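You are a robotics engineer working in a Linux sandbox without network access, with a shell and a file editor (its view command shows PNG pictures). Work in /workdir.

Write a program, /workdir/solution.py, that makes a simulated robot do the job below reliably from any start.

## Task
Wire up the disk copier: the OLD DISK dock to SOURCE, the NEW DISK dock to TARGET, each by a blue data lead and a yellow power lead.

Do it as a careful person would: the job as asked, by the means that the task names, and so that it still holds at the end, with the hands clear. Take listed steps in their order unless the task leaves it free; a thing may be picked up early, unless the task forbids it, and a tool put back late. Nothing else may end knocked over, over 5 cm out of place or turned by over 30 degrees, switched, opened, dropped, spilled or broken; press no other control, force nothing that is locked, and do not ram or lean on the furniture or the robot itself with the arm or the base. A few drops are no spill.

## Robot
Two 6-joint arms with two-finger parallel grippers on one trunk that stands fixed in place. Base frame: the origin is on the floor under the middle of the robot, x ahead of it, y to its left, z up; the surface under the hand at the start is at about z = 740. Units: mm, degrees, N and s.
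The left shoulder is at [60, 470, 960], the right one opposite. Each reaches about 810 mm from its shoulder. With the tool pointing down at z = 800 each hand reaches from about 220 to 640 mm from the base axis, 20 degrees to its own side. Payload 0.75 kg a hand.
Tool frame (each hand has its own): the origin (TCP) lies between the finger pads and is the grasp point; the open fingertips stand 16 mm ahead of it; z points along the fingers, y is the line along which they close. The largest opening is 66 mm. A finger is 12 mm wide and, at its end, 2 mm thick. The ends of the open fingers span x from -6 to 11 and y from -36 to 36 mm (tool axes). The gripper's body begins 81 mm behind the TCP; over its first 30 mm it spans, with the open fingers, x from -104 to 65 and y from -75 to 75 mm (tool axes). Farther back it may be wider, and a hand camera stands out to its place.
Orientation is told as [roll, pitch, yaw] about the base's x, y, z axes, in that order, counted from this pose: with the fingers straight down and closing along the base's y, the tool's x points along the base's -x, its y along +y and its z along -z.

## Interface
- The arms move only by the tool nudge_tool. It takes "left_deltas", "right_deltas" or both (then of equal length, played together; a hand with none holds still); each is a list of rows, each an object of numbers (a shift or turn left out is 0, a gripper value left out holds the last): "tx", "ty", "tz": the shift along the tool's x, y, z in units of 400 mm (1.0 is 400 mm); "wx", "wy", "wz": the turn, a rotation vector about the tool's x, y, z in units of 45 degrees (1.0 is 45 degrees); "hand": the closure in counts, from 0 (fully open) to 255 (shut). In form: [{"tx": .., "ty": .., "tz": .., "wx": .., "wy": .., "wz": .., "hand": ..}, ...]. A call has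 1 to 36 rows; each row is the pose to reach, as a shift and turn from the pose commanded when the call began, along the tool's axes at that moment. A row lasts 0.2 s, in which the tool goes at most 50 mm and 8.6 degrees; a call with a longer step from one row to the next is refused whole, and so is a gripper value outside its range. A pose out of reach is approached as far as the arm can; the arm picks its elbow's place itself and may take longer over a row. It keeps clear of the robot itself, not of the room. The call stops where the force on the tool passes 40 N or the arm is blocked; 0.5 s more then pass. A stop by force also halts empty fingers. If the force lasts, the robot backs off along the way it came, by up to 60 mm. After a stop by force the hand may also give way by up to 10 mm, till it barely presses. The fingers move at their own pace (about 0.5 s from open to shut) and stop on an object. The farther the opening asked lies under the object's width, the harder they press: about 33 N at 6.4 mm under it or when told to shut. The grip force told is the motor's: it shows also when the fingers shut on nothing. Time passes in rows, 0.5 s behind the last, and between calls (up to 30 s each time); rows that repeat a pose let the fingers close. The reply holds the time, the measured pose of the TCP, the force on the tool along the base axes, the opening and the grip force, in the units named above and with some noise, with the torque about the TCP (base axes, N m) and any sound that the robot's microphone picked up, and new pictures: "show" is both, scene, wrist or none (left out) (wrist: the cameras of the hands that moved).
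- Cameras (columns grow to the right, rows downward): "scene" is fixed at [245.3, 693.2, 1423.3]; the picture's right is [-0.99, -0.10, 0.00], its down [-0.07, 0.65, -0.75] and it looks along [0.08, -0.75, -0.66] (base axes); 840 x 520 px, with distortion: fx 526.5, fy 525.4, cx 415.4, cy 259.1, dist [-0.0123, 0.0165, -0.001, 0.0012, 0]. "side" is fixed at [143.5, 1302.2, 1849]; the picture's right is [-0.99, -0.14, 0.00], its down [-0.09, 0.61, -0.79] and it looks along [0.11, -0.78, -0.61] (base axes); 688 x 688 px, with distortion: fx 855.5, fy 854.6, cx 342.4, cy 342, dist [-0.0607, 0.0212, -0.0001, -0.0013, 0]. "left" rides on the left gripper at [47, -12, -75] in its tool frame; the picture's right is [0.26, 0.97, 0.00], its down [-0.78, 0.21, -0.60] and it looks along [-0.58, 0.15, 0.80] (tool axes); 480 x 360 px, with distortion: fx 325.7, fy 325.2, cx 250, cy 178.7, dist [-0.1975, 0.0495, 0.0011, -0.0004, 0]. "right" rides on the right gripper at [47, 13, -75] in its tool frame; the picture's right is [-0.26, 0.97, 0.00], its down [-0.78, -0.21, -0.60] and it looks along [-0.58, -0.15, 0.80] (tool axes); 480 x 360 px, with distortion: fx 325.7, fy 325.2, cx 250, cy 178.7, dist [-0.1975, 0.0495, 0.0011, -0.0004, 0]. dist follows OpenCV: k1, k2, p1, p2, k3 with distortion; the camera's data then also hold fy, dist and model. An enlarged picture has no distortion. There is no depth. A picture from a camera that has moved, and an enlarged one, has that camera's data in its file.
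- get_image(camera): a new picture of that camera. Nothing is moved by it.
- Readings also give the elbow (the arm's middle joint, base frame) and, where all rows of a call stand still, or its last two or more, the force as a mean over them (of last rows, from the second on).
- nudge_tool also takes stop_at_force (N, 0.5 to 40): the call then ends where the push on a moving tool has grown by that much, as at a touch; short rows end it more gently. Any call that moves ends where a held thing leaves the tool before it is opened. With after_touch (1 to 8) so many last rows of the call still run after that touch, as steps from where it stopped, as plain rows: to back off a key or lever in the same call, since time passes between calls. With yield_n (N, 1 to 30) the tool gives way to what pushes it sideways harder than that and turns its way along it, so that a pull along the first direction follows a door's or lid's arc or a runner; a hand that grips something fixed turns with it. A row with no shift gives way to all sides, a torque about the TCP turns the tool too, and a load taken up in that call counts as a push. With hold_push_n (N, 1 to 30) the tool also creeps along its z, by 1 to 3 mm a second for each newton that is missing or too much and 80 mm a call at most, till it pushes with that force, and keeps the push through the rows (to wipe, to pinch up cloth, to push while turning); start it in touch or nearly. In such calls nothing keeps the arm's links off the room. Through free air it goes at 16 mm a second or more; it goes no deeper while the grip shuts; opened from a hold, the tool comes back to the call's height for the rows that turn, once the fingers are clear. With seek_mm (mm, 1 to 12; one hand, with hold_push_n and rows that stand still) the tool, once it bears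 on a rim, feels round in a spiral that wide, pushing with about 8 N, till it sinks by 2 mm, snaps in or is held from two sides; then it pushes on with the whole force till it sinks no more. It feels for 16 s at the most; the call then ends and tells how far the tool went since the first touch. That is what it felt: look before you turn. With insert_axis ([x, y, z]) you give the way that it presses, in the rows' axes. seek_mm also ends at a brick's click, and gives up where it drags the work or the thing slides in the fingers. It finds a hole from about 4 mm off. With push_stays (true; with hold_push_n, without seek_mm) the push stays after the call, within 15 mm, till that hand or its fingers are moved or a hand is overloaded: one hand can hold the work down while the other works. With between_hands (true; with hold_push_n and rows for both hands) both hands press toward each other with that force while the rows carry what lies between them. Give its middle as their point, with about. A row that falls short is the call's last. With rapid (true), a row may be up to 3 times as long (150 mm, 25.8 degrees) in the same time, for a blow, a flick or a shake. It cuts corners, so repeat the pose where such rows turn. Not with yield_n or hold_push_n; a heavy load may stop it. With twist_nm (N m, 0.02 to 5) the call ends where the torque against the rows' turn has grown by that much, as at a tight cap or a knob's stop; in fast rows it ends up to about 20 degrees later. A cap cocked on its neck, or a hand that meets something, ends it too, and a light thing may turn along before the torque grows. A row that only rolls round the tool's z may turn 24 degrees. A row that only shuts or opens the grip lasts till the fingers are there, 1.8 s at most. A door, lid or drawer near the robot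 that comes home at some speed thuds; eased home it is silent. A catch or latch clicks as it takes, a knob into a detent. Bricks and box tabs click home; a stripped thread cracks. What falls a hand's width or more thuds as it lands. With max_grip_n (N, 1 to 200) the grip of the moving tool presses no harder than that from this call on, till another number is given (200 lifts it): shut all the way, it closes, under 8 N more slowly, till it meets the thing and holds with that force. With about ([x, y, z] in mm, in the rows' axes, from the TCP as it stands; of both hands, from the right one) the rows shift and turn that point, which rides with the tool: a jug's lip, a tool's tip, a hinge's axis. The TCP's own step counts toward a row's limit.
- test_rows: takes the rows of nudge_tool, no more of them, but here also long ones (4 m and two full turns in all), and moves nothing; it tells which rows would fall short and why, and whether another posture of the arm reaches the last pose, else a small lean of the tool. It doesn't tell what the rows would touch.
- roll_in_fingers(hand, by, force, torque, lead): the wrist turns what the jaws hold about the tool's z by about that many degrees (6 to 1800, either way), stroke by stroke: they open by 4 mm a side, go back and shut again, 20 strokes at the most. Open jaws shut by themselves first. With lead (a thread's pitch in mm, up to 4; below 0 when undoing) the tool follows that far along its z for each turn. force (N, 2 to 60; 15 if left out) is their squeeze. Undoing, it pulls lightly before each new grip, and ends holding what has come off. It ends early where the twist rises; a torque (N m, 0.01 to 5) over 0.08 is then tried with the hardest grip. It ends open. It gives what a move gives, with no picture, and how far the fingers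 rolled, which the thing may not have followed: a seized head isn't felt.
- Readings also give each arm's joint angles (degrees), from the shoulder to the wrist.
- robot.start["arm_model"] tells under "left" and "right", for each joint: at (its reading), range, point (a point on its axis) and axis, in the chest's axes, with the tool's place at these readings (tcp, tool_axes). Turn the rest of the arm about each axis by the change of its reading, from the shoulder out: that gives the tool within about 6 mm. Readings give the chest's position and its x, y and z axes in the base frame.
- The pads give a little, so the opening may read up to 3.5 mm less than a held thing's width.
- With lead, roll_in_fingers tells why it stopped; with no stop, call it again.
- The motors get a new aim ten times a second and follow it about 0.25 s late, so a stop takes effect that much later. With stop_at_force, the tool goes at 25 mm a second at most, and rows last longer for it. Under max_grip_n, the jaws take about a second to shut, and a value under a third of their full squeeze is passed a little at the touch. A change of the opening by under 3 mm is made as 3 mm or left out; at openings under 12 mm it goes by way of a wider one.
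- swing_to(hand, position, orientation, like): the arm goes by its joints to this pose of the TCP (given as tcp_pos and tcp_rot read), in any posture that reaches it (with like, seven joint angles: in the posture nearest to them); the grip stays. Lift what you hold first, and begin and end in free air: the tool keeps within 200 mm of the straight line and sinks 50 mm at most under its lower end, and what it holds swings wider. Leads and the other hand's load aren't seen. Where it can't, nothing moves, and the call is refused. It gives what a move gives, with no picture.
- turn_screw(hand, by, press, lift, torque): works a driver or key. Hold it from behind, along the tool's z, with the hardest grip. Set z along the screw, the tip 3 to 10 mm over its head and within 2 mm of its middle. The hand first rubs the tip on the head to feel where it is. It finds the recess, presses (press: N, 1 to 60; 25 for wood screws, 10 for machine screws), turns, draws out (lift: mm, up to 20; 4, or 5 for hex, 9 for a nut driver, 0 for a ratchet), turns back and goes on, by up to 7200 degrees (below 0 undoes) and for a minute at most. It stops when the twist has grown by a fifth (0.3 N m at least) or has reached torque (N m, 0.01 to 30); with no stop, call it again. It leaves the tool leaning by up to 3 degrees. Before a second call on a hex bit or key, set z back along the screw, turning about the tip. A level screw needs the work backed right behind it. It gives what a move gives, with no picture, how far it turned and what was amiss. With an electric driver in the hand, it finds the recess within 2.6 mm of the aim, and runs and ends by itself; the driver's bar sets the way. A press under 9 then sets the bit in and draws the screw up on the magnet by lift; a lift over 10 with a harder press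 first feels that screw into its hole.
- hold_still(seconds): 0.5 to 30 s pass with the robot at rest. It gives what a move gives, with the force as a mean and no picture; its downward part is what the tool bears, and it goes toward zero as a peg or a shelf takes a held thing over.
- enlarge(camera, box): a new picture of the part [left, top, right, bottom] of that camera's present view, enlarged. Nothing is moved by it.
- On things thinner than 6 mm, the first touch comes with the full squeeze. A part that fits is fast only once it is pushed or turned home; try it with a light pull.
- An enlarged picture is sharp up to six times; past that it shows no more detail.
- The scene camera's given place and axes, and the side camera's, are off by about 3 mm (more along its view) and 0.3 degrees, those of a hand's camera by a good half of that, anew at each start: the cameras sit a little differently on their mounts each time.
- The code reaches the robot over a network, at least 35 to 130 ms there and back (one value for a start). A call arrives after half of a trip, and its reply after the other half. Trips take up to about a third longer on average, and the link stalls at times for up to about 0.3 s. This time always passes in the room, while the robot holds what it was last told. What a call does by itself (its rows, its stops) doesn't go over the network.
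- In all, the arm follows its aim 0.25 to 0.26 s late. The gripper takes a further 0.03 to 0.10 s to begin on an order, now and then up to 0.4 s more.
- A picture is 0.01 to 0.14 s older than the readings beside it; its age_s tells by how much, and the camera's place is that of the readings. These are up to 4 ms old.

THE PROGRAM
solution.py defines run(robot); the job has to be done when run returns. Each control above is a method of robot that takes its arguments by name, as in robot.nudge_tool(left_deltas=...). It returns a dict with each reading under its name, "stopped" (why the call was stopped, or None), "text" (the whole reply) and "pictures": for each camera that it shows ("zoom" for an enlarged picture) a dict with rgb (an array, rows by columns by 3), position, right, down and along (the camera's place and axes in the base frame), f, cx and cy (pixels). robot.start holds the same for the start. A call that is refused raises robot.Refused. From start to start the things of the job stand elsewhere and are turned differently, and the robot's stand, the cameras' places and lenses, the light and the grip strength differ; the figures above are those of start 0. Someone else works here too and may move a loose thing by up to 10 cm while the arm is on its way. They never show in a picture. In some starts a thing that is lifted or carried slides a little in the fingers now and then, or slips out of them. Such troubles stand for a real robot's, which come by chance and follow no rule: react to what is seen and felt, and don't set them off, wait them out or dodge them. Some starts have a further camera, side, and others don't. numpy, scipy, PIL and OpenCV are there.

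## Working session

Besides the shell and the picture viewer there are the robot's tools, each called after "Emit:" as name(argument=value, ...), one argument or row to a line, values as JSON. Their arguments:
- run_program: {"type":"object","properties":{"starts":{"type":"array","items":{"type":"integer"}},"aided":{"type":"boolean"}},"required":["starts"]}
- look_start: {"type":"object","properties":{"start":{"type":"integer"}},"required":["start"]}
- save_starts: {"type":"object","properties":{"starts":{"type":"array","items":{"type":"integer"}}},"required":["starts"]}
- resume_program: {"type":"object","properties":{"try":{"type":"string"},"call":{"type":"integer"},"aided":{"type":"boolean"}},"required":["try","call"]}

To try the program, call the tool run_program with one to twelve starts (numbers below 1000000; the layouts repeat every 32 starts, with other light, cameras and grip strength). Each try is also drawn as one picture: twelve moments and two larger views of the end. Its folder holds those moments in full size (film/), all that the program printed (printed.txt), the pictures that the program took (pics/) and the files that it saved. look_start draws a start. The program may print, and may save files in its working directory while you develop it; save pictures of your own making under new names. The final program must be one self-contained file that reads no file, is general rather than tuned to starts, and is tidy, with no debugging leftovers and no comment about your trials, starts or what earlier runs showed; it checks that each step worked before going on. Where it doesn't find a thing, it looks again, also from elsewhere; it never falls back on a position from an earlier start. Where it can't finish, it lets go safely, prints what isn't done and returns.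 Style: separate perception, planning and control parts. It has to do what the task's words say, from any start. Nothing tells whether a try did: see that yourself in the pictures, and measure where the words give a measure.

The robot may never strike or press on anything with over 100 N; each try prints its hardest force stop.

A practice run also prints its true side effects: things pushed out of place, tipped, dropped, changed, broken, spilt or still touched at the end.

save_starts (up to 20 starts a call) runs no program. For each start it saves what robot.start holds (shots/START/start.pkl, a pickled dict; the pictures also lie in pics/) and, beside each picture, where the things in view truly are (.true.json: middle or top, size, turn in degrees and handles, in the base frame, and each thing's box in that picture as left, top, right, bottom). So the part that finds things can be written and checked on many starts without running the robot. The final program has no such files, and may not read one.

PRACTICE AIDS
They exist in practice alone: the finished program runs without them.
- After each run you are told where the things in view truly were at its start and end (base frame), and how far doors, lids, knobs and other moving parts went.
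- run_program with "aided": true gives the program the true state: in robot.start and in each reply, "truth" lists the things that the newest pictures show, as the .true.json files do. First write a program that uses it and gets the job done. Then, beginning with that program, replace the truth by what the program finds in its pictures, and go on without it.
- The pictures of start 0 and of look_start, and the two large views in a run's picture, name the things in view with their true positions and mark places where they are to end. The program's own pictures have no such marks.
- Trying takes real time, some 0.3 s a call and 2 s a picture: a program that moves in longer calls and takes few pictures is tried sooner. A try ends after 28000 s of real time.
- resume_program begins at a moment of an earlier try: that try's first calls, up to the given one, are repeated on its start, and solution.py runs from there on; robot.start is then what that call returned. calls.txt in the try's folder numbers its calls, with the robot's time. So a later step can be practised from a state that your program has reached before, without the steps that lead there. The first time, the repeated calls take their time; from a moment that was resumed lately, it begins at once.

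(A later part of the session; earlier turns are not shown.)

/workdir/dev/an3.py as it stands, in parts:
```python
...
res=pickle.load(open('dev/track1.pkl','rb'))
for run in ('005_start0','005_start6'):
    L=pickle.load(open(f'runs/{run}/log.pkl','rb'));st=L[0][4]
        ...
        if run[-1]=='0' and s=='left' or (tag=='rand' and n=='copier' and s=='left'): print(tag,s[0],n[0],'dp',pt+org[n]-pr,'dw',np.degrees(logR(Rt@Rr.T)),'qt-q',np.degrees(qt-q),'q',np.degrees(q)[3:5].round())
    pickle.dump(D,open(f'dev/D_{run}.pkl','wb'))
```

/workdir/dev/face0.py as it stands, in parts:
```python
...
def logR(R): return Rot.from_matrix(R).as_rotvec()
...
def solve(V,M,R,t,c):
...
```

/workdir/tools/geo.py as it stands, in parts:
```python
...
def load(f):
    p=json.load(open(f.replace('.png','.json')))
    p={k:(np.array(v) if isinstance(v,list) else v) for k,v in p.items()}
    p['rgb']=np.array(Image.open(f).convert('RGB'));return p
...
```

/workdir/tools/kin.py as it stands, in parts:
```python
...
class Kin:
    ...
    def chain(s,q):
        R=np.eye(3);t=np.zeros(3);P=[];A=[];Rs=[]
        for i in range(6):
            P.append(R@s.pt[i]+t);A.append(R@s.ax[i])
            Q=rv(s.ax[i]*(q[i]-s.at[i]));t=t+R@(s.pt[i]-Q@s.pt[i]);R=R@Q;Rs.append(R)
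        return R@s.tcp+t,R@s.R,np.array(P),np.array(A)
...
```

```bash
cd /workdir; cat > dev/an5.py <<'EOF'
import sys,pickle,time,os,warnings;sys.path[:0]=['tools','dev'];warnings.simplefilter('ignore')
from face0 import *
from kin import *
np.set_printoptions(precision=2,suppress=True,linewidth=200)
def sk(v): return np.array([[0,-v[2],v[1]],[v[2],0,-v[0]],[-v[1],v[0],0]])
def basis(K,q,use):
    p,R,P,A=K.chain(q);J=np.r_[np.cross(A,p-P).T,A.T]
    B=[];I=np.eye(3);Z=np.zeros((3,3))
    if 'j' in use: B.append(J/57.3)
    if 't' in use: B.append(np.block([[R,Z],[Z,R/57.3]]))
    if 'w' in use: B.append(np.block([[I,-sk(p-[450,0,790])/57.3],[Z,I/57.3]]))
    if 'g' in use:
        pts=[(P[1]+P[2])/2,(P[2]+P[4])/2,p-R[:,2]*110];m=[.8,.8,.9];lo=[1,2,5]
        tau=np.array([sum(mm*np.cross(x-P[j],[0,0,-9.81])@A[j]/1000 for x,mm,l in zip(pts,m,lo) if l>=j) for j in range(6)])
        B.append((J*tau)[:,1:5]/57.3)
    if 's' in use: B.append(J*(q-np.radians([50,25,90,-30,45,70]))/57.3)
    return np.hstack(B)
for use in ('w','jw','jtw','jtwg','jtwgs','tw','jtws'):
  for run in ('005_start0','005_start6'):
    D=[d for d in pickle.load(open(f'dev/D_{run}.pkl','rb')) if not d[0].startswith('step')]
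    A=[];Y=[];names=['copier','OLD','NEW'];w=np.array([1,1,1,150,150,150])
    for tag,s,n,q,qc,pr,Rr,pt,Rt,K in D:
        B=basis(K,q,use);nb=B.shape[1];row=np.zeros((6,2*nb+9));k=0 if s=='left' else nb
        row[:,k:k+nb]=B;j=2*nb+3*names.index(n);row[0,j]=row[1,j+1]=-1;row[:3,j+2]=-np.cross([0,0,1],pt)/57.3;row[5,j+2]=-1/57.3
        o=np.array([510,{'copier':-10,'OLD':235,'NEW':-255}[n],740])
        A.append(row*w[:,None]);Y.append(np.r_[pt+o-pr,logR(Rt@Rr.T)]*w)
    A=np.vstack(A);Y=np.concatenate(Y);lam=np.ones(A.shape[1])*.01;lam[-1::-3][:3]=10
    x=np.linalg.solve(A.T@A+np.diag(lam),A.T@Y);r=(Y-A@x).reshape(-1,6)/w;r[:,3:]*=57.3
    print(use,run,r.std(0),x[-9:])
    if use in('jtwg',): print('   ',x[:nb],'\n   ',x[nb:2*nb])
EOF
python3 dev/an5.py
```

```text
w 005_start0 [2.05 1.35 1.95 0.47 0.72 0.29] [-1.5   1.7  -0.22  7.59  3.29  0.11 -8.08  1.73  0.18]
w 005_start6 [1.38 1.38 3.31 0.81 0.84 0.36] [-2.91 -0.59 -0.24  2.95  1.84  0.23 -1.13 -1.15  0.07]
jw 005_start0 [0.57 0.56 0.75 0.21 0.44 0.26] [-0.38 -0.25 -0.14 -1.98 -0.17 -0.07  2.46 -0.5   0.2 ]
jw 005_start6 [0.53 0.44 0.78 0.2  0.46 0.29] [-0.11  1.18 -0.13 -2.59  1.3  -0.09  1.36  0.93  0.17]
jtw 005_start0 [0.5  0.43 0.67 0.13 0.42 0.28] [-0.76 -0.49 -0.14  0.54 -0.36 -0.06  0.93 -0.9   0.18]
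jtw 005_start6 [0.48 0.43 0.78 0.15 0.44 0.3 ] [-0.68  0.48 -0.13 -0.51  0.71 -0.07  0.91  0.24  0.18]
jtwg 005_start0 [0.51 0.48 0.64 0.14 0.41 0.26] [-0.86 -0.7  -0.16  0.26 -0.48 -0.08  0.38 -1.08  0.22]
    [  0.38  -0.68  -0.05  -1.21   0.19  -1.09   1.84  -2.16  -3.27  -0.61  -0.19   1.09  -0.88   1.   -10.68   0.04   0.05   0.04   0.02  -0.05   0.15   0.07] 
    [ -0.28  -1.67   0.18  -0.33   1.76   0.98  -0.51  -1.79  -0.7   -0.12  -0.11   0.98   1.09   1.26 -16.95  -0.2    0.04   0.11   0.07  -0.09  -0.11  -0.71]
jtwg 005_start6 [0.47 0.51 0.76 0.15 0.43 0.29] [-0.86  0.51 -0.14 -1.27  0.76 -0.11  0.51  0.29  0.22]
    [ -0.14  -1.62   0.65  -1.32   1.81  -1.08  -0.25  -1.48  -0.87  -0.6   -0.16   1.07   1.46  -1.71 -13.18   0.23   0.5   -0.25   0.04  -0.06   0.36   0.08] 
    [ -0.13  -1.44  -0.19  -0.57   1.61  -0.54   1.02  -0.45  -3.62  -0.07   0.19  -0.54   0.15   0.15 -17.48  -0.04   0.11   0.06   0.06  -0.07  -0.2   -0.82]
jtwgs 005_start0 [0.46 0.41 0.5  0.15 0.38 0.19] [-1.83 -0.59 -0.15  1.15 -1.53 -0.12  0.19 -0.63  0.27]
jtwgs 005_start6 [0.43 0.43 0.56 0.17 0.4  0.23] [-1.81  0.67 -0.13 -0.66  0.33 -0.1   0.36  0.49  0.21]
tw 005_start0 [0.8  0.69 0.75 0.23 0.73 0.37] [-0.63  0.5  -0.22  0.26  1.2   0.12 -1.98  0.35  0.11]
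tw 005_start6 [1.04 0.79 0.98 0.25 0.81 0.41] [-1.16 -0.74 -0.19 -0.01  0.63  0.14 -2.46 -1.    0.08]
jtws 005_start0 [0.44 0.45 0.6  0.14 0.39 0.21] [-0.93 -0.69 -0.15  1.45 -1.41 -0.15 -0.69 -0.89  0.31]
jtws 005_start6 [0.42 0.46 0.69 0.15 0.41 0.25] [-0.88  0.53 -0.15 -0.08  0.05 -0.14 -1.    0.15  0.27]
```

```bash
cd /workdir; cat >> dev/an5.py <<'EOF'
for d,e in zip(D,r):
    if d[1]=='left': print(d[0],d[2][0],np.degrees(d[3]).round(),np.degrees(d[4]-d[3]),e,np.degrees(logR(d[8]@d[6].T)))
EOF
python3 dev/an5.py | tail -20
```

```text
l c [ 59.  31.  77. -19.  62.  66.] [ 0.38  0.5   0.6  -0.43 -0.05  0.51] [ 0.3  -0.68 -0.27  0.09 -0.06 -0.04] [ 3.12 -0.37 -1.61]
rand c [ 57.  52.  51. -17.  75.  68.] [-0.05 -0.31  0.92 -0.09 -0.81  0.49] [ 0.22  0.02 -0.25 -0.04  0.06  0.09] [ 2.94  0.22 -1.53]
rand c [ 61.  36.  86. -32.  47.  85.] [ 0.31 -1.25  0.96 -0.65 -0.48  0.68] [ 0.16 -0.14  0.26  0.08  0.35 -0.02] [ 3.19 -0.34 -1.47]
rand c [ 60.  54.  51. -33.  72.  87.] [-0.09  0.52 -0.35 -0.12 -0.14  0.11] [-0.32  0.39  0.13 -0.23 -0.06 -0.43] [ 3.05 -0.04 -1.23]
rand c [ 55.  41.  75. -15.  55.  53.] [-0.13 -1.3   0.72  0.1  -0.19 -0.4 ] [ 0.18 -0.08 -0.24  0.13  0.24  0.23] [ 2.98 -0.01 -1.76]
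rand c [ 62.  40.  81. -46.  54.  95.] [ 0.32  0.31  0.67 -0.25 -0.16  0.63] [-0.41  0.26  0.34 -0.03  0.08 -0.39] [ 3.21 -0.73 -1.23]
rand c [ 57.  44.  71. -19.  58.  75.] [-0.03  0.7  -0.87  0.11  0.28 -0.1 ] [-0.07  0.2   0.12  0.06  0.24  0.13] [ 3.08  0.14 -1.64]
rand c [ 66.  37.  91. -48.  45.  97.] [ 0.12 -1.1   0.97 -0.76 -0.68  0.79] [ 0.44 -0.25  0.8   0.1   0.51  0.03] [ 3.14 -0.75 -1.07]
rand c [ 58.  44.  76. -28.  53.  78.] [-0.02  0.35 -0.15  0.15 -0.06  0.06] [-0.    0.16  0.51  0.06  0.4   0.16] [ 3.19  0.08 -1.39]
rand c [ 56.  24. 108. -40.  23.  68.] [-0.32 -0.77  0.4  -0.2  -0.53 -0.3 ] [-0.27 -0.17 -0.58  0.2   0.17 -0.15] [ 3.14 -1.36 -1.63]
ctr c [ 55.  45.  74. -27.  49.  71.] [-0.03  0.44 -0.37  0.01 -0.15  0.26] [-0.21  0.28 -0.06  0.04  0.34  0.02] [ 3.2  -0.07 -1.51]
rand O [ 35.  22. 120. -26.  15.  50.] [-0.48 -0.71  0.23 -0.24  0.15 -0.83] [-0.35 -0.   -0.51 -0.13 -0.17 -0.27] [ 2.91 -0.46 -2.41]
rand O [ 37.  23. 112. -19.  33.  49.] [ 0.06  0.48 -0.6  -0.27  0.32 -0.29] [-0.09  0.08  0.45  0.01 -0.1   0.09] [ 2.9   0.04 -2.19]
rand O [ 43.  12. 129. -36.  25.  60.] [ 0.4  -0.47  0.51 -0.62 -0.03  0.47] [ 0.06  0.06 -0.7  -0.01 -0.31 -0.07] [ 3.05 -0.9  -2.11]
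rand O [ 50.  14. 125. -44.  33.  85.] [ 0.13  0.55 -0.31  0.02  0.14 -0.25] [-0.14 -0.11 -0.14  0.05 -0.39  0.02] [ 3.18 -1.1  -1.79]
rand O [ 46.  19. 130. -70.  23. 106.] [-0.05 -0.29  0.33 -0.56  0.28  0.27] [-0.18  0.37 -0.95 -0.04 -0.62 -0.02] [ 3.01 -2.09 -1.88]
rand O [ 51.  23. 102. -19.  56.  84.] [ 0.22  0.51 -0.49  0.06  0.06 -0.04] [-0.15 -0.03  0.39  0.09 -0.33  0.15] [ 2.93  0.14 -1.92]
rand O [  36.    9.  143. -130.   10.  146.] [-0.25 -0.03  0.54 -0.8   0.44  0.77] [ 0.03  0.43 -0.56 -0.2   0.02 -0.06] [ 1.89 -3.03 -2.26]
rand O [ 52.  24. 109. -29.  47.  89.] [ 0.46  0.82 -0.39 -0.51 -0.08  0.48] [ 0.25  0.01  0.32  0.11 -0.32  0.25] [ 3.11 -0.23 -1.7 ]
l O [ 44.   8. 116. -20.  44.  56.] [-0.12 -0.51  0.28 -0.14 -0.1  -0.16] [ 0.57 -0.81  0.82  0.07 -0.16  0.1 ] [ 3.11 -0.14 -1.83]
```

```bash
cd /workdir; mkdir -p src; python3 - <<'EOF'
import pickle,numpy as np
W,G=pickle.load(open('dev/face_fit.pkl','rb'))
for k,w in W.items(): print(k,np.round(w['v'],1),round(w['s'],1),np.round(np.ravel(w['x']),1).tolist())
EOF
cat > src/a_geometry.py <<'EOF'
"""Wires up the disk copier: OLD DISK to SOURCE and NEW DISK to TARGET, by data and power leads.

Parts: geometry, models of the things, perception, planning, control, and the job itself.
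Units are mm, N and radians unless a name or a call says degrees.
"""
import itertools
from dataclasses import dataclass

import cv2
import numpy as np
from scipy import ndimage
from scipy.spatial.transform import Rotation

# ======================================================================================
# Geometry
# ======================================================================================

DEG = np.pi / 180
EX, EY, EZ = np.eye(3)
TOOL_DOWN = np.diag([-1.0, 1.0, -1.0])


def turn(vector):
    """The rotation matrix of a rotation vector."""
    return cv2.Rodrigues(np.asarray(vector, float))[0]


def turn_vector(matrix):
    return Rotation.from_matrix(matrix).as_rotvec()


def squared_up(matrix):
    """The rotation nearest to a matrix of rounded axes."""
    u, _, v = np.linalg.svd(np.asarray(matrix, float))
    return u @ v


def cross_matrix(v):
    return np.array([[0, -v[2], v[1]], [v[2], 0, -v[0]], [-v[1], v[0], 0]])


def unit(v):
    return v / max(np.linalg.norm(v), 1e-9)


def wrapped(angle):
    return (angle + np.pi) % (2 * np.pi) - np.pi


class Pose:
    """A rigid frame: axes R (as columns) and origin p."""

    def __init__(self, R=None, p=(0.0, 0.0, 0.0)):
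        self.R = np.eye(3) if R is None else R
        self.p = np.array(p, float)

    @staticmethod
    def from_reading(position, degrees):
        return Pose(Rotation.from_euler("xyz", degrees, degrees=True).as_matrix() @ TOOL_DOWN, position)

    def reading(self):
        return self.p.tolist(), Rotation.from_matrix(self.R @ TOOL_DOWN).as_euler("xyz", degrees=True).tolist()

    def __matmul__(self, other):
        return Pose(self.R @ other.R, self.R @ other.p + self.p)

    def __call__(self, points):
        return np.asarray(points, float) @ self.R.T + self.p

    def inverse(self):
        return Pose(self.R.T, -self.R.T @ self.p)

    def moved(self, twist):
        """Shifted by twist[:3] and turned by twist[3:] about its own origin, along the outer axes."""
        return Pose(turn(twist[3:]) @ self.R, self.p + twist[:3])

    def shifted(self, shift):
        return Pose(self.R, self.p + shift)

    def twist_to(self, other):
        return np.r_[other.p - self.p, turn_vector(other.R @ self.R.T)]


def tool_pose(position, lean=0.0, yaw=0.0):
    """A tool whose fingers lean forward from straight down, heading along yaw."""
    return Pose(turn(EZ * yaw) @ turn(-EY * lean) @ TOOL_DOWN, position)


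def carried_twist(origin, point):
    """Maps a twist about origin to the same motion told as a twist about point."""
    matrix = np.eye(6)
    matrix[:3, 3:] = -cross_matrix(point - origin)
    return matrix


class Kinematics:
    """One arm's chain of six joints, in the base frame."""

    def __init__(self, start, side):
        model = start["arm_model"][side]
        chest = Pose(squared_up(np.transpose(start["chest axes"])), start["chest position"])
        self.used = [i for i, axis in enumerate(model["axis"]) if np.linalg.norm(axis) > 0.5]
        self.zero = np.radians(model["at"])[self.used]
        self.limits = np.radians(model["range"])[self.used]
        self.points = chest(model["point"])[self.used]
        self.axes = np.array([unit(chest.R @ model["axis"][i]) for i in self.used])
        self.tool = chest @ Pose(squared_up(np.transpose(model["tool_axes"])), model["tcp"])

    def forward(self, joints):
        """The tool's pose and the Jacobian."""
        frame, points, axes = Pose(), [], []
        for point, axis, angle in zip(self.points, self.axes, joints - self.zero):
            points.append(frame(point))
            axes.append(frame.R @ axis)
            R = turn(axis * angle)
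            frame = frame @ Pose(R, point - R @ point)
        tool = frame @ self.tool
        return tool, np.r_[np.cross(axes, tool.p - points).T, np.transpose(axes)]

    def inverse(self, pose, joints):
        """The joint angles for a pose, in the posture of the given ones."""
        weights = np.array([1, 1, 1, 200, 200, 200])
        for _ in range(40):
            tool, jacobian = self.forward(joints)
            A = jacobian * weights[:, None]
            step = np.linalg.solve(A.T @ A + np.eye(6), A.T @ (tool.twist_to(pose) * weights))
            joints = joints + step * min(1.0, 0.3 / (np.abs(step).max() + 1e-12))
            if np.abs(step).max() < 1e-6:
                break
        return joints

    def fit(self, pose, degrees):
        """The joint angles that best agree with both the rounded pose and the rounded angles."""
        joints = np.radians(degrees)[self.used]
        tool, jacobian = self.forward(joints)
        weights = np.array([1, 1, 1, 1 / DEG, 1 / DEG, 1 / DEG])
        A = jacobian * weights[:, None]
        return joints + np.linalg.solve(A.T @ A + np.eye(6) / DEG ** 2, A.T @ (tool.twist_to(pose) * weights))


EOF
cat > src/b_models.py <<'EOF'
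# ======================================================================================
# Models of the things
# ======================================================================================

TABLE_Z = 740.0
SOCKET_HEIGHT = 50.0


def arc(x, y, rx, ry, first, last, count=14):
    t = np.radians(np.linspace(first, last, count))
    c, s = (np.sign(v) * np.abs(v) ** 0.9 for v in (np.cos(t), np.sin(t)))
    return list(zip(x + rx * c, y + ry * s))


# The strokes of each capital letter in a unit square.
GLYPHS = {
    "A": [[(0, -.05), (.5, 1.03), (1, -.05)], [(.17, .3), (.83, .3)]],
    "C": [arc(.52, .5, .52, .51, 32, 328, 24)],
    "D": [[(0, 0), (0, 1)] + arc(.4, .5, .6, .5, 90, -90) + [(0, 0)]],
    "E": [[(1, 0), (0, 0), (0, 1), (.97, 1)], [(0, .52), (.9, .52)]],
    "G": [arc(.52, .5, .52, .51, 34, 315, 24) + [(1, .16), (1, .44), (.6, .44)]],
    "I": [[(.5, 0), (.5, 1)]],
    "K": [[(0, 0), (0, 1)], [(0, .35), (.9, 1)], [(.3, .56), (1, 0)]],
    "L": [[(0, 1), (0, 0), (1, 0)]],
    "N": [[(0, 0), (0, 1), (1, 0), (1, 1)]],
    "O": [arc(.5, .5, .5, .51, 0, 360, 30)],
    "P": [[(0, 0), (0, 1)] + arc(.55, .71, .45, .29, 90, -90) + [(0, .42)]],
    "R": [[(0, 0), (0, 1)] + arc(.55, .72, .4, .28, 90, -90) + [(0, .44)], [(.52, .44), (1, -.03)]],
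    "S": [arc(.5, .76, .46, .25, 20, 255) + arc(.5, .25, .5, .26, 75, -165)],
    "T": [[(0, 1), (1, 1)], [(.5, 1), (.5, 0)]],
    "U": [[(0, 1)] + arc(.5, .35, .5, .36, 180, 360) + [(1, 1)]],
    "W": [[(0, 1.03), (.25, 0), (.5, 1), (.75, 0), (1, 1.03)]],
}

# Each printed word: its foot and head over the table, its stroke, and each letter's left and right.
WORDS = {
    "DATA": (26.7, 35.2, 1.4, [-16.2, -9.1, -7.0, 1.0, 1.7, 8.1, 8.9, 17.0]),
    "POWER": (27.8, 34.0, 1.1, [-17.6, -13.3, -11.4, -5.6, -4.2, 4.2, 6.0, 10.0, 12.4, 17.3]),
    "SOURCE": (73.6, 82.6, 1.8, [-85.2, -78.1, -74.8, -66.2, -62.5, -55.4, -51.1, -43.7, -40.5, -32.2, -28.9, -22.4]),
    "TARGET": (73.3, 82.8, 1.9, [21.6, 29.3, 30.7, 39.8, 43.6, 51.6, 54.9, 64.0, 68.2, 75.2, 78.2, 85.7]),
    "OLD DISK": (66.5, 77.9, 2.7,
                 [-46.1, -34.8, -29.8, -22.2, -17.5, -7.9, 2.7, 12.2, 16.9, 17.5, 22.2, 31.6, 36.3, 46.0]),
    "NEW DISK": (66.7, 77.8, 2.5,
                 [-46.1, -37.2, -32.0, -23.8, -20.5, -4.5, 4.9, 14.1, 18.6, 19.3, 23.7, 32.7, 37.2, 46.6]),
}


class Face:
    """The printed front of a box, drawn in grey: u runs to the right from its middle, v up from the table."""

    SCALE = 8
    TOP, BOTTOM = 92, 12

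    def __init__(self, half_width, light, words, sockets):
        self.half_width = half_width
        self.sockets = sockets
        ground, self.ink = (200, 40) if light else (40, 200)
        self.canvas = np.full(((self.TOP - self.BOTTOM) * self.SCALE, 2 * half_width * self.SCALE), ground, np.uint8)
        for word in words:
            self._word(word, 0)
        for (_, kind), u in sockets.items():
            self._word(kind.upper(), u)
            if not light:
                self._plate(u, 12.1, 8.5, 170)
            if kind == "data":
                self._plate(u, 6.7, 2.9, 30)
            else:
                angles = np.linspace(0, 2 * np.pi, 24, endpoint=False)
                self._fill(np.c_[u + 3.27 * np.cos(angles), SOCKET_HEIGHT + 3.27 * np.sin(angles)], 30)
        if light:
            frame = np.array([(4.5, 20.6), (103.1, 20.6), (105.1, 22.6), (105.1, 85), (103.1, 87),
                              (4.5, 87), (2.5, 85), (2.5, 22.6), (4.5, 20.6)])
            self._stroke(frame, 0.7)
            self._stroke(frame * [-1, 1], 0.7)
        self.picture = self.canvas.astype(np.float32)

    def _fill(self, corners, shade):
        points = (np.array(corners) * [1, -1] + [self.half_width, self.TOP]) * self.SCALE * 16 - 8
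        cv2.fillConvexPoly(self.canvas, np.round(points).astype(np.int32), shade, cv2.LINE_AA, 4)

    def _plate(self, u, half_u, half_v, shade):
        half = np.array([half_u, half_v]) - 0.5 / self.SCALE
        self._fill([u, SOCKET_HEIGHT] + half * [(-1, -1), (1, -1), (1, 1), (-1, 1)], shade)

    def _stroke(self, points, width):
        half = width / 2 - 0.5 / self.SCALE
        for a, b in zip(points, points[1:]):
            if np.hypot(*(b - a)) > 1e-6:
                way = unit(b - a)
                side = np.array([-way[1], way[0]]) * half
                end = way * half * (1 if np.abs(way).max() > 0.999 else 0.3)
                self._fill([a - end + side, b + end + side, b + end - side, a - end - side], self.ink)

    def _word(self, word, u):
        foot, head, width, edges = WORDS[word]
        for letter, left, right in zip(word.replace(" ", ""), edges[::2], edges[1::2]):
            for line in GLYPHS[letter]:
                self._stroke(np.array(line) * [right - left, head - foot] + [left + u, foot], width)


FACES = {
    "copier": Face(110, True, ["SOURCE", "TARGET"], {("SOURCE", "power"): -80, ("SOURCE", "data"): -28,
                                                     ("TARGET", "data"): 28, ("TARGET", "power"): 80}),
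    "old dock": Face(60, False, ["OLD DISK"], {("OLD DISK", "data"): -25, ("OLD DISK", "power"): 25}),
    "new dock": Face(60, False, ["NEW DISK"], {("NEW DISK", "power"): -25, ("NEW DISK", "data"): 25}),
}
# The axes u, v and outward of a face that looks at the robot.
FACE_AXES = np.array([[0.0, 0, -1], [-1, 0, 0], [0, 1, 0]])


EOF
cat > src/c_vision.py <<'EOF'
# ======================================================================================
# Perception: pictures and the printed faces
# ======================================================================================

class View:
    """One picture of a hand's camera, with its lens and the arm's readings at that moment."""

    _rays = {}

    def __init__(self, picture, side, joints, read_tool, mount):
        self.rgb = picture["rgb"]
        self.grey = self.rgb.astype(np.float32).mean(axis=2)
        self.height, self.width = self.grey.shape
        self.K = np.array([[picture["f"], 0, picture["cx"]], [0, picture.get("fy", picture["f"]), picture["cy"]],
                           [0, 0, 1.0]])
        self.dist = np.array(picture.get("dist", np.zeros(5)), float)
        self.side, self.joints, self.read_tool, self.mount = side, joints, read_tool, mount

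    def pixels(self, points):
        """The pixels of points given in the camera's axes."""
        k1, k2, p1, p2, _ = self.dist
        depth = np.maximum(points[..., 2], 1e-3)
        x, y = points[..., 0] / depth, points[..., 1] / depth
        r = np.minimum(x * x + y * y, 2.0)
        gain = 1 + k1 * r + k2 * r * r
        u = x * gain + 2 * p1 * x * y + p2 * (r + 2 * x * x)
        v = y * gain + p1 * (r + 2 * y * y) + 2 * p2 * x * y
        return np.stack([self.K[0, 0] * u + self.K[0, 2], self.K[1, 1] * v + self.K[1, 2]], axis=-1)

    def rays(self):
        """Each pixel's line of sight in the camera's axes, at depth 1."""
        key = (self.K.tobytes(), self.dist.tobytes(), self.grey.shape)
        if key not in View._rays:
            if len(View._rays) > 8:
                View._rays.clear()
            grid = np.stack(np.meshgrid(np.arange(self.width), np.arange(self.height)), -1).astype(np.float32)
            flat = cv2.undistortPointsIter(grid.reshape(-1, 1, 2), self.K, self.dist, None, None, (1, 12, 0))
            View._rays[key] = np.dstack([flat.reshape(grid.shape), np.ones(self.grey.shape, np.float32)])
        return View._rays[key]

    def sample(self, image, pixels, outside=np.nan):
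        pixels = np.clip(pixels, -50, 5000).astype(np.float32)
        return cv2.remap(image, pixels[..., 0], pixels[..., 1], cv2.INTER_LINEAR, borderValue=(outside,) * 4)


def band_passed(image, fine, coarse):
    """The image's detail between two scales, with its contrast evened out."""
    known = np.isfinite(image)
    image = np.where(known, image, image[known].mean() if known.any() else 0).astype(np.float32)
    band = cv2.GaussianBlur(image, (0, 0), fine) - cv2.GaussianBlur(image, (0, 0), coarse)
    return band / np.sqrt(cv2.GaussianBlur(band * band, (0, 0), 6) + 25)


def search_face(view, camera, face):
    """Likely poses of an upright face in the camera's axes, best first, with no foreknowledge of its place."""
    small = cv2.resize(face.picture, None, fx=1 / face.SCALE, fy=1 / face.SCALE, interpolation=cv2.INTER_AREA)
    template = band_passed(small, 1.2, 4)
    left, top = -330, 140
    u, v = np.meshgrid(np.arange(left, -left) + 0.5, np.arange(top, -40, -1) - 0.5)
    grid = np.dstack([u, v, np.zeros_like(u)])
    found = []
    for ahead, roll in itertools.product(np.arange(400, 640, 12), (-5, 0, 5)):
        plane = camera.inverse() @ Pose(FACE_AXES @ turn(EZ * roll * DEG), [ahead, camera.p[1], TABLE_Z])
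        flat = band_passed(view.sample(view.grey, view.pixels(plane(grid))), 1, 4)
        _, score, _, (i, j) = cv2.minMaxLoc(cv2.matchTemplate(flat, template, cv2.TM_CCORR))
        found.append((score, Pose(plane.R, plane([left + i + face.half_width, top - j - face.TOP, 0]))))
    return [pose for _, pose in sorted(found, key=lambda item: -item[0])[:3]]


def drawn_face(view, face, pose):
    """The face as this camera would see it (NaN elsewhere), each pixel's u and v, and the pixels per mm."""
    plane = view.rays() @ np.linalg.inv(np.c_[pose.R[:, :2], pose.p]).T.astype(np.float32)
    uv = plane[..., :2] / np.maximum(plane[..., 2:], 1e-7)
    seen = (np.abs(uv[..., 0]) < face.half_width) & (uv[..., 1] > face.BOTTOM) & (uv[..., 1] < face.TOP)
    if seen.sum() < 400:
        return None
    middle = pose([*uv[seen].mean(axis=0), 0])
    scale = view.K[0, 0] / np.linalg.norm(middle)
    slant = np.sqrt(max(0.05, 1 - (pose.R[:, 1] @ unit(middle)) ** 2))
    blur = 0.75 * face.SCALE / scale
    soft = cv2.GaussianBlur(face.picture, (0, 0), blur, sigmaY=blur / slant)
    image = view.sample(soft, (uv * [1, -1] + [face.half_width, face.TOP]) * face.SCALE - 0.5)
    image[~seen] = np.nan
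    return image, uv, scale


def match_tile(grey, tile, slopes, x, y, reach):
    """The shift of a drawn tile in the picture, and the square root of its weight; None if it isn't there."""
    half = len(tile) // 2
    x0, y0 = max(0, x - half - reach), max(0, y - half - reach)
    scores = cv2.matchTemplate(grey[y0:y + half + reach, x0:x + half + reach], tile, cv2.TM_CCOEFF_NORMED)
    dy, dx = np.indices(scores.shape) + np.array([y0 - y + half, x0 - x + half])[:, None, None]
    best = np.argmax(scores - 0.02 * np.hypot(dx, dy) / reach)
    if scores.flat[best] < 0.6:
        return None
    shift = np.array([dx.flat[best], dy.flat[best]], float)
    A = np.c_[slopes.reshape(-1, 2), tile.ravel(), np.ones(tile.size)].astype(float)
    normal = A.T @ A
    solver = np.linalg.inv(normal + np.diag([1, 1, 0, 0]) * 0.01 * (normal[0, 0] + normal[1, 1])) @ A.T
    for _ in range(3):
        patch = cv2.getRectSubPix(grey, tile.shape, (x - 0.5 + shift[0], y - 0.5 + shift[1])).ravel()
        fit = solver @ patch
        if fit[2] < 0.04:
            return None
        shift -= np.clip(fit[:2] / fit[2], -1, 1)
    likeness = np.corrcoef(patch, tile.ravel())[0, 1]
    if not likeness > 0.75:
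        return None
    strengths, ways = np.linalg.eigh(normal[:2, :2])
    strengths = strengths / strengths[1]
    strengths[strengths < 0.08] = 0
    return shift, (ways * np.sqrt(strengths)).T * min(1.0, np.sqrt(0.05 / (1.001 - likeness ** 2)))


@dataclass
class FaceMatches:
    """Points of a face, the pixels where they are seen, and the square roots of their weights."""
    points: np.ndarray
    pixels: np.ndarray
    weights: np.ndarray
    scale: float

    def errors(self, view, pose):
        return np.einsum("nij,nj->ni", self.weights, view.pixels(pose(self.points)) - self.pixels)


def match_face(view, face, pose, reach):
    """Finds small tiles of the face's print within reach pixels of where the pose puts them."""
    drawn = drawn_face(view, face, pose)
    if drawn is None:
        return None
    image, uv, scale = drawn
    half = int(np.clip(5 * scale, 7, 30))
    slopes = np.dstack(np.gradient(image)[::-1])
    rows, columns = np.nonzero(np.isfinite(image))
    found = []
    for y in range(max(half, rows.min()), min(view.height - half, rows.max()), half):
        for x in range(max(half, columns.min()), min(view.width - half, columns.max()), half):
            box = np.s_[y - half:y + half, x - half:x + half]
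            if not np.isfinite(slopes[box]).all() or image[box].std() < 10:
                continue
            match = match_tile(view.grey, image[box], slopes[box], x, y, reach)
            if match is not None:
                row, column = ndimage.center_of_mass((slopes[box] ** 2).sum(axis=2))
                row, column = round(row) + y - half, round(column) + x - half
                found.append(([*uv[row, column], 0], match[0] + [column, row], match[1]))
    return FaceMatches(*map(np.array, zip(*found)), scale) if len(found) >= 6 else None


def robust_step(errors, pose, tolerance):
    """The normal equations for a twist of the pose, with far-off rows of errors(pose) weighted down."""
    error = errors(pose)
    steps = np.array([1e-2] * 3 + [1e-4] * 3)
    slope = np.stack([(errors(pose.moved(twist)) - error) / step for twist, step in zip(np.diag(steps), steps)], -1)
    weight = 1 / (1 + (error ** 2).sum(axis=1) / tolerance ** 2) ** 2
    weighted = (slope * weight[:, None, None]).reshape(-1, 6)
    return weighted.T @ slope.reshape(-1, 6), -weighted.T @ error.ravel()


def fit_pose(errors, pose, prior, prior_information, noise, tolerances):
    """The pose that makes errors(pose) small and stays near a prior pose, and what the errors alone say of it."""
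    for tolerance in tolerances:
        information, pull = robust_step(errors, pose, tolerance)
        information, pull = information / noise ** 2, pull / noise ** 2
        step = np.linalg.solve(information + prior_information, pull + prior_information @ pose.twist_to(prior))
        pose, pull = pose.moved(step), pull - information @ step
    return pose, information, pull


@dataclass
class FaceFix:
    """A face's measured pose in the camera's axes, as normal equations about that pose."""
    pose: Pose
    information: np.ndarray
    pull: np.ndarray
    tiles: int


def track_face(view, face, prior, covariance, reaches):
    """Fits the face's print to the picture, beginning at a prior pose; None if too little of it is found."""
    pose, prior_information = prior, np.linalg.inv(covariance)
    for reach in reaches:
        matches = match_face(view, face, pose, reach)
        if matches is None:
            return None
        tolerance = max(0.8, 0.35 * matches.scale)
        pose, information, pull = fit_pose(lambda p: matches.errors(view, p), pose, prior, prior_information,
                                           0.6 * tolerance, np.geomspace(max(reach, tolerance), tolerance, 6))
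    good = np.linalg.norm(matches.errors(view, pose), axis=1) < 0.7 * tolerance
    if good.sum() < 10 or good.mean() < 0.6:
        return None
    return FaceFix(pose, information, pull, int(good.sum()))


EOF
cat > src/d_world.py <<'EOF'
# ======================================================================================
# Perception: where the hands and the boxes truly are
# ======================================================================================

class World:
    """A Kalman filter over the errors of both arms' readings and the boxes' places, fed by the printed faces.

    An arm's error is the sum of fixed offsets (of its joints, its tool and its stand) and of a local
    part that is forgotten as the arm moves on.
    """

    ARM_SPREAD = np.r_[[1.5 * DEG] * 6, [2.5] * 3, [1.0 * DEG] * 3, 2, 2, 12, [0.4 * DEG] * 3,
                       [1.2] * 3, [0.7 * DEG] * 3]
    BOX_SPREAD = np.array([80, 80, 3 * DEG])
    LOCAL_RANGE = 0.6
    MIDDLE = np.array([450.0, 0.0, 790.0])

    def __init__(self, kinematics):
        self.kinematics = kinematics
        size = len(self.ARM_SPREAD)
        self.part = {side: np.arange(size) + i * size for i, side in enumerate(kinematics)}
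        self.part.update({name: np.arange(3) + 2 * size + 3 * i for i, name in enumerate(FACES)})
        self.state = np.zeros(2 * size + 3 * len(FACES))
        self.covariance = np.diag(np.r_[self.ARM_SPREAD, self.ARM_SPREAD, np.tile(self.BOX_SPREAD, len(FACES))] ** 2)
        self.last_joints = {side: model.zero for side, model in kinematics.items()}
        self.found = set()

    def _kept(self, side, joints):
        """How much of the local error found at the last picture still holds at these joint angles."""
        change = (joints - self.last_joints[side]) * [1.5, 1.5, 1.5, 0.4, 1, 0.4]
        return np.exp(-0.5 * np.sum(change ** 2) / self.LOCAL_RANGE ** 2)

    def _basis(self, side, joints):
        tool, jacobian = self.kinematics[side].forward(joints)
        return np.hstack([jacobian, np.kron(np.eye(2), tool.R), carried_twist(self.MIDDLE, tool.p),
                          np.eye(6) * self._kept(side, joints)])

    def error(self, side, joints):
        """The twist from the tool's read pose to its true one."""
        return self._basis(side, joints) @ self.state[self.part[side]]

    def tool(self, view):
        return view.read_tool.moved(self.error(view.side, view.joints))

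    def camera(self, view):
        return self.tool(view) @ view.mount

    def face(self, name):
        x, y, yaw = self.state[self.part[name]]
        return Pose(turn(EZ * yaw) @ FACE_AXES, [x, y, TABLE_Z])

    def socket(self, label, kind):
        """The mouth of a socket, with x pointing into it and z up."""
        name = next(name for name, face in FACES.items() if (label, kind) in face.sockets)
        return self.face(name) @ Pose(FACE_AXES.T, [FACES[name].sockets[label, kind], SOCKET_HEIGHT, 0])

    def _advance(self, view):
        kept, local = self._kept(view.side, view.joints), self.part[view.side][-6:]
        self.state[local] *= kept
        self.covariance[local, :] *= kept
        self.covariance[:, local] *= kept
        self.covariance[local, local] += (1.01 - kept ** 2) * self.ARM_SPREAD[-6:] ** 2
        self.last_joints[view.side] = view.joints

    def _predict(self, view, name):
        """A face's pose in the camera's axes, and how a change of the state would twist it."""
        camera, face = self.camera(view), self.face(name)
        slope = np.zeros((6, len(self.state)))
        slope[:, self.part[view.side]] = -carried_twist(self.tool(view).p, face.p) @ self._basis(view.side, view.joints)
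        slope[[0, 1, 5], self.part[name]] = 1
        return camera.inverse() @ face, np.kron(np.eye(2), camera.R.T) @ slope

    def _absorb(self, view, name, fix):
        prior = self.state.copy()
        for _ in range(3):
            pose, slope = self._predict(view, name)
            across = self.covariance @ slope.T
            gain = across @ np.linalg.inv(fix.information @ slope @ across + np.eye(6))
            miss = pose.twist_to(fix.pose) + slope @ (self.state - prior)
            self.state = prior + gain @ (fix.information @ miss + fix.pull)
        covariance = self.covariance - gain @ fix.information @ across.T
        self.covariance = (covariance + covariance.T) / 2

    def _search(self, view, name):
        loose = np.diag(np.r_[[30.0] * 3, [6 * DEG] * 3] ** 2)
        fixes = [track_face(view, FACES[name], guess, loose, (7, 4, 2))
                 for guess in search_face(view, self.camera(view), FACES[name])]
        return max(filter(None, fixes), key=lambda fix: fix.tiles, default=None)

    def discover(self, view, names):
        """Looks for the best matching of these faces (the two docks differ by their labels); returns its name."""
        self._advance(view)
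        fixes = [(name, self._search(view, name)) for name in names]
        fixes = [(name, fix) for name, fix in fixes if fix is not None and fix.tiles >= 30]
        if not fixes:
            return None
        name, fix = max(fixes, key=lambda item: item[1].tiles)
        face = self.camera(view) @ fix.pose
        if abs(face.p[2] - TABLE_Z) > 45 or face.R[2, 1] < np.cos(14 * DEG):
            return None
        if name not in self.found:
            self.state[self.part[name][:2]] = face.p[:2]
            self.found.add(name)
        self._absorb(view, name, fix)
        return name

    def observe(self, view):
        """Corrects the estimate by every known face in the picture; returns the tiles found on each."""
        self._advance(view)
        tiles = {}
        for name in sorted(self.found, key=lambda name: np.linalg.norm(self.face(name).p - self.tool(view).p)):
            pose, slope = self._predict(view, name)
            covariance = 2 * slope @ self.covariance @ slope.T + np.diag([1e-2] * 3 + [1e-7] * 3)
            if pose.p @ pose.R[:, 2] > -0.3 * np.linalg.norm(pose.p):
                continue
            spread = np.sqrt(np.trace(covariance[:3, :3])) * view.K[0, 0] / np.linalg.norm(pose.p)
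            reach = int(np.clip(1.5 * spread + 2, 3, 14))
            fix = track_face(view, FACES[name], pose, covariance, (reach, 3, 2) if reach > 5 else (reach, 2))
            if fix is not None:
                self._absorb(view, name, fix)
                tiles[name] = fix.tiles
        return tiles


EOF
cat > src/g_control.py <<'EOF'
# ======================================================================================
# Control: one arm
# ======================================================================================

class Arm:
    """Moves one hand to true poses, allowing for the errors of its readings and the friction of its joints."""

    FULL_OPENING = 66.0

    def __init__(self, robot, world, side):
        self.robot, self.world, self.side = robot, world, side
        self.model = world.kinematics[side]
        self._read(robot.start)
        self.command = self.read_tool
        picture = robot.start["pictures"][side]
        self.mount = self.read_tool.inverse() @ self._camera_pose(picture)
        # How far each joint's command leads it as it turns down (row 0) or up (row 1).
        self.lead = np.radians([[-0.28, -1.25, -0.5, -0.25, -0.45, -0.4], [0.28, 0.5, 0.8, 0.2, 0.25, 0.4]])

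    @staticmethod
    def _camera_pose(picture):
        return Pose(squared_up(np.transpose([picture[k] for k in ("right", "down", "along")])), picture["position"])

    def _read(self, reply):
        self.reply = reply
        self.read_tool = Pose.from_reading(reply[self.side + "_tcp_pos"], reply[self.side + "_tcp_rot"])
        self.joints = self.model.fit(self.read_tool, reply[self.side + "_joint angles"])
        self.opening = reply[self.side + "_grip_width"]
        self.force = np.array(reply[self.side + "_ft_force"])

    @property
    def tool(self):
        """Where the tool truly is."""
        return self.read_tool.moved(self.world.error(self.side, self.joints))

    def view(self, picture):
        read_tool = self._camera_pose(picture) @ self.mount.inverse()
        return View(picture, self.side, self.joints, read_tool, self.mount)

    def look(self):
        return self.view(self.robot.get_image(camera=self.side)["pictures"][self.side])

    def zoom(self, box):
        return self.view(self.robot.enlarge(camera=self.side, box=[int(v) for v in box])["pictures"]["zoom"])

    def joints_for(self, pose):
        """The joint readings at which the tool truly has this pose."""
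        joints = self.model.inverse(pose, self.joints)
        for _ in range(2):
            joints = self.model.inverse(pose.moved(-self.world.error(self.side, joints)), joints)
        return joints

    def _play(self, commands, pace, opening=None, **options):
        """Plays the commanded poses, cut into rows of at most pace mm."""
        poses, last = [], self.command
        for command in commands:
            twist = last.twist_to(command)
            count = max(1, int(np.ceil(max(np.linalg.norm(twist[:3]) / pace, np.linalg.norm(twist[3:]) / (7 * DEG)))))
            poses += [last.moved(twist * (i + 1) / count) for i in range(count)]
            last = command
        for first in range(0, len(poses), 36):
            rows = []
            for pose in poses[first:first + 36]:
                local = self.command.inverse() @ pose
                row = dict(zip(("tx", "ty", "tz", "wx", "wy", "wz"),
                               np.r_[local.p / 400, turn_vector(local.R) / (45 * DEG)].tolist()))
                if opening is not None:
                    row["hand"] = round(255 * (1 - opening / self.FULL_OPENING))
                rows.append(row)
            self._read(self.robot.nudge_tool(**{self.side + "_deltas": rows}, **options))
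            self.command = pose

    def move(self, pose, via=(), pace=40.0, opening=None):
        """Goes to a true pose along straight lines, each joint's command leading it by its friction."""
        commands, before = [], self.joints
        lead = self.model.inverse(self.command, self.joints) - self.joints
        for waypoint in [*via, pose]:
            joints = self.joints_for(waypoint)
            change = joints - before
            lead = np.where(np.abs(change) < 0.012 * DEG, lead, np.where(change > 0, self.lead[1], self.lead[0]))
            commands.append(self.model.forward(joints + lead)[0])
            start, before = before, joints
        self._play(commands, pace, opening)
        self._learn_leads(change, self.joints - start)

    def _learn_leads(self, wanted, made):
        lead = self.model.inverse(self.command, self.joints) - self.joints
        for joint, (want, got) in enumerate(zip(wanted, made)):
            if abs(want) > 0.012 * DEG:
                way = int(want > 0)
                if got * np.sign(want) > 0.02 * DEG:
                    self.lead[way, joint] += 0.7 * (lead[joint] - self.lead[way, joint])
                else:
                    self.lead[way, joint] += np.clip(want, -0.15 * DEG, 0.15 * DEG)

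    def grip(self, opening, **options):
        self._play([self.command] * 2, 40.0, opening, **options)


EOF
cat > dev/dbg.py <<'EOF'
import pickle
np.set_printoptions(precision=2,suppress=True,linewidth=200)
class Rec:
    def __init__(s,r): s.r=r;s.start=r.start;s.Refused=r.Refused;s.log=[('start',{},r.start)]
    def __getattr__(s,n):
        def f(**k):
            o=getattr(s.r,n)(**k);s.log.append((n,k,o));return o
        return f
KEEP=[]
def keep(tag,**k): KEEP.append(dict(tag=tag,**k))
def plain(x):
    if isinstance(x,Pose): return ('Pose',x.R,x.p)
    if isinstance(x,View): return ('View',{k:plain(v) for k,v in x.__dict__.items() if k in ('rgb','K','dist','side','joints','read_tool','mount')})
    if isinstance(x,dict): return {k:plain(v) for k,v in x.items()}
    if isinstance(x,list): return [plain(v) for v in x]
    return x
def dump(robot):
    pickle.dump(plain(KEEP),open('keep.pkl','wb'))
    pickle.dump([(n,k,{a:b for a,b in o.items() if a!='pictures'}) for n,k,o in robot.log],open('calls.pkl','wb'))
def tw(t): return np.r_[t[:3],t[3:]/DEG]
EOF
cat > dev/e4.py <<'EOF'
def setup(robot):
    world=World({s:Kinematics(robot.start,s) for s in ('left','right')})
    return world,Arm(robot,world,'left'),Arm(robot,world,'right')
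def snap(A,tag,box=None):
    v=A.look() if box is None else A.zoom(box)
    t=A.world.observe(v);keep(tag,view=v,cam=A.world.camera(v),tool=A.world.tool(v),truth=A.robot.log[-1][2].get('truth'),opening=A.opening)
    print(len(A.robot.log)-1,tag,t,tw(A.world.error(A.side,A.joints)));return v
def settle(A,T,n=6,tol=.3,verb=True):
    for k in range(n):
        A.move(T);e=A.tool.twist_to(T)
        if verb: print('   settle',tw(e))
        if np.linalg.norm(e[:3])<tol and np.linalg.norm(e[3:])<.4*DEG: break
def run(robot):
    robot=Rec(robot)
    try: main(robot)
    finally: dump(robot)
def main(robot):
    world,L,R=setup(robot)
    R.move(tool_pose([330,-330,1000],10*DEG))
    L.move(tool_pose([360,230,880],22*DEG));print(world.discover(L.look(),['old dock','new dock']))
    L.move(tool_pose([360,40,880],22*DEG));print(world.discover(L.look(),['copier']))
    print(world.state[-9:])
    for tag,P,kind in (('power',[466,224,-64],'power'),('data',[433,28,-108],'data')):
        yaw=(P[2]+90)*DEG;d=np.array([np.cos(yaw),np.sin(yaw),0]);c=np.array([P[0],P[1],745.])
        lean=25*DEG
        G=tool_pose([0,0,0],lean,yaw);G.p=c-G.R@[0,0,12.5]
        L.move(tool_pose(c+[-60,0,130],0,0),opening=66);snap(L,tag+'_over')
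        L.move(G.shifted(EZ*50-d*20));snap(L,tag+'_pre');snap(L,tag+'_prez',[170,0,330,120])
        L.move(G.shifted(EZ*15),opening=36);snap(L,tag+'_pre2');snap(L,tag+'_pre2z',[160,10,340,145])
        settle(L,G,3,.7);snap(L,tag+'_at')
        L.grip(0);print('w',L.opening,L.reply['left_gripper_force'],tw(L.tool.twist_to(G)));snap(L,tag+'_shut',[170,50,330,170])
        L.move(G.shifted(EZ*45-d*20),pace=20);snap(L,tag+'_up');snap(L,tag+'_upz',[170,50,330,170])
        S=world.socket('OLD DISK' if kind=='power' else 'SOURCE',kind)
        T=tool_pose([0,0,0],lean,0);T.p=S.p-T.R@[0,0,12.5]-EX*25
        L.move(T.shifted(-EX*25));snap(L,tag+'_s25')
        settle(L,T.shifted(-EX*8));snap(L,tag+'_s8');snap(L,tag+'_s8z',[170,50,330,170])
        L.move(G,via=[T.shifted(-EX*30),G.shifted(EZ*25)],pace=20);L.grip(40);L.move(G.shifted(EZ*100))
    print(robot.test_rows(left_deltas=[dict(tx=.01)])['text'])
    L.move(tool_pose([330,150,1000],-15*DEG),opening=0);snap(L,'top')
EOF
cat src/*.py dev/dbg.py dev/e4.py > solution.py; python3 -c "import solution"
```

```text
DATA [26.7 35.2] 1.4 [-16.2, -9.1, -7.0, 1.0, 1.7, 8.1, 8.9, 17.0]
POWER [27.8 33.9] 1.1 [-17.6, -13.3, -11.4, -5.6, -4.2, 4.2, 5.9, 10.0, 12.4, 17.3]
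SOURCE [73.6 82.6] 1.8 [-85.2, -78.1, -74.8, -66.2, -62.5, -55.4, -51.1, -43.7, -40.5, -32.2, -28.9, -22.4]
TARGET [73.3 82.8] 1.9 [21.6, 29.3, 30.7, 39.8, 43.6, 51.6, 54.9, 64.1, 68.2, 75.2, 78.2, 85.7]
OLD [66.5 77.9] 2.7 [-46.1, -34.8, -29.8, -22.2, -17.5, -7.9, 2.7, 12.2, 16.9, 17.5, 22.2, 31.6, 36.3, 46.0]
NEW [66.7 77.8] 2.5 [-46.1, -37.2, -32.0, -23.8, -20.5, -4.5, 4.9, 14.1, 18.6, 19.3, 23.7, 32.7, 37.2, 46.6]
```

Emit:
run_program(
  starts=[0],
  aided=true,
)

```text
start 0: the program ran to its end; ended at 57 s after 68 calls; force stops 0; side effects: none; picture: runs/006_start0/film.png
truly, at the start (base frame, mm): blue data lead middle [314.0, -1.0, 744.0]; blue data plug middle [433.0, 28.0, 745.0], turned -108.0 degrees; blue data plug middle [395.0, -88.0, 745.0], turned -103.0 degrees; blue data lead middle [310.0, -107.0, 743.0]; blue data plug middle [405.0, -36.0, 745.0], turned -92.0 degrees; blue data plug middle [422.0, -165.0, 745.0], turned -87.0 degrees; yellow power lead middle [345.0, 232.0, 743.0]; yellow power plug middle [414.0, 332.0, 745.0], turned -64.0 degrees; yellow power plug middle [466.0, 224.0, 745.0], turned -64.0 degrees; yellow power lead middle [248.0, -289.0, 742.0]; yellow power plug middle [331.0, -200.0, 745.0], turned -73.0 degrees; yellow power plug middle [366.0, -315.0, 745.0], turned -73.0 degrees
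truly, at the end (base frame, mm): blue data lead middle [317.0, 3.0, 744.0]; blue data plug middle [436.0, 24.0, 745.0], turned -109.0 degrees; blue data plug middle [396.0, -87.0, 745.0], turned -106.0 degrees; blue data lead middle [310.0, -107.0, 743.0]; blue data plug middle [405.0, -36.0, 745.0], turned -92.0 degrees; blue data plug middle [422.0, -165.0, 745.0], turned -87.0 degrees; yellow power lead middle [346.0, 233.0, 743.0]; yellow power plug middle [414.0, 332.0, 745.0], turned -64.0 degrees; yellow power plug middle [468.0, 222.0, 745.0], turned -65.0 degrees; yellow power lead middle [248.0, -289.0, 742.0]; yellow power plug middle [331.0, -200.0, 745.0], turned -73.0 degrees; yellow power plug middle [366.0, -315.0, 745.0], turned -73.0 degrees; cover screw middle [370.0, 515.0, 752.0], turned -90.0 degrees
 2.26 -1.88  1.45 -1.29 -2.21]
9 power_pre {'old dock': 174} [ 2.18 -1.15 -1.37  1.93 -0.76 -2.19]
10 power_prez {} [ 2.18 -1.15 -1.37  1.93 -0.76 -2.19]
12 power_pre2 {'old dock': 100} [ 3.31 -1.98 -1.32  1.81 -0.62 -2.19]
13 power_pre2z {} [ 3.31 -1.98 -1.32  1.81 -0.62 -2.19]
   settle [-3.07  3.02 -2.59  0.54  0.68 -0.12]
   settle [ 0.38  1.    0.05  0.09 -0.03 -0.05]
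   settle [-0.11  0.71 -0.25 -0.05  0.02  0.2 ]
17 power_at {'old dock': 81} [ 3.   -1.07 -1.15  1.75 -0.54 -2.32]
w 9.9 33.4 [ 0.37 -0.23 -0.52  0.1   0.14  0.38]
19 power_shut {} [ 2.99 -1.08 -1.16  1.75 -0.55 -2.32]
21 power_up {'old dock': 70} [ 2.96 -0.66 -1.15  1.78 -0.67 -2.39]
22 power_upz {} [ 2.96 -0.66 -1.15  1.78 -0.67 -2.39]
24 power_s25 {'old dock': 33} [ 0.71 -0.24 -1.73  2.   -0.99 -2.41]
   settle [ 2.47 -1.85  0.38 -0.16 -0.47 -0.09]
   settle [-0.95 -0.03 -0.07 -0.18 -0.06 -0.39]
   settle [-0.61  1.36  0.06 -0.   -0.06  0.1 ]
   settle [-0.1  -0.05 -0.84 -0.   -0.06 -0.  ]
   settle [-0.08 -0.04 -0.73  0.27  0.04  0.13]
   settle [ 0.25 -2.51  1.65 -0.54 -0.08 -0.15]
31 power_s8 {'old dock': 31} [ 1.41  0.96 -1.75  2.06 -1.02 -2.85]
32 power_s8z {} [ 1.41  0.96 -1.75  2.06 -1.02 -2.85]
37 data_over {'copier': 194, 'old dock': 29} [ 3.21  1.39 -2.02  1.1  -1.4  -2.16]
39 data_pre {'copier': 291} [ 1.08  0.55 -1.66  1.48 -1.5  -2.51]
40 data_prez {} [ 1.08  0.55 -1.66  1.48 -1.5  -2.51]
42 data_pre2 {'copier': 165} [ 0.87  0.39 -1.52  1.52 -1.53 -2.43]
43 data_pre2z {} [ 0.87  0.39 -1.52  1.52 -1.53 -2.43]
   settle [-1.81 -0.54 -0.41  0.21  0.17 -0.2 ]
   settle [-1.71 -0.64 -0.41  0.03  0.22  0.01]
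   settle [ 0.22 -0.75 -0.63 -0.48 -0.26 -0.37]
47 data_at {'copier': 126} [ 1.25  0.05 -1.82  1.42 -1.49 -2.46]
w 14.7 33.3 [ 1.64  1.58 -0.33 -0.21 -0.2  -0.  ]
49 data_shut {} [ 1.23  0.05 -1.85  1.42 -1.51 -2.46]
51 data_up {'copier': 91} [ 1.36 -0.35 -1.39  1.46 -1.39 -2.47]
52 data_upz {} [ 1.36 -0.35 -1.39  1.46 -1.39 -2.47]
54 data_s25 {'copier': 59} [ 1.16 -0.66 -0.68  1.51 -0.98 -2.25]
   settle [ 0.25 -0.69  0.59 -0.07 -0.29 -0.15]
   settle [ 0.85 -0.16  1.59 -0.07 -0.18 -0.35]
   settle [ 1.45  0.24  1.8  -0.07 -0.19 -0.05]
   settle [ 1.46  0.43  1.7  -0.17 -0.19  0.21]
   settle [ 0.28  0.35  0.38 -0.09  0.21  0.16]
   settle [-1.23 -0.68 -0.02  0.2  -0.07 -0.32]
61 data_s8 {'copier': 59} [ 1.04 -0.43 -1.    1.66 -1.16 -2.18]
62 data_s8z {} [ 1.04 -0.43 -1.    1.66 -1.16 -2.18]
every row is in reach
68 top {'copier': 22} [ 1.79  1.61 -2.82  0.86 -1.69 -2.02]
```

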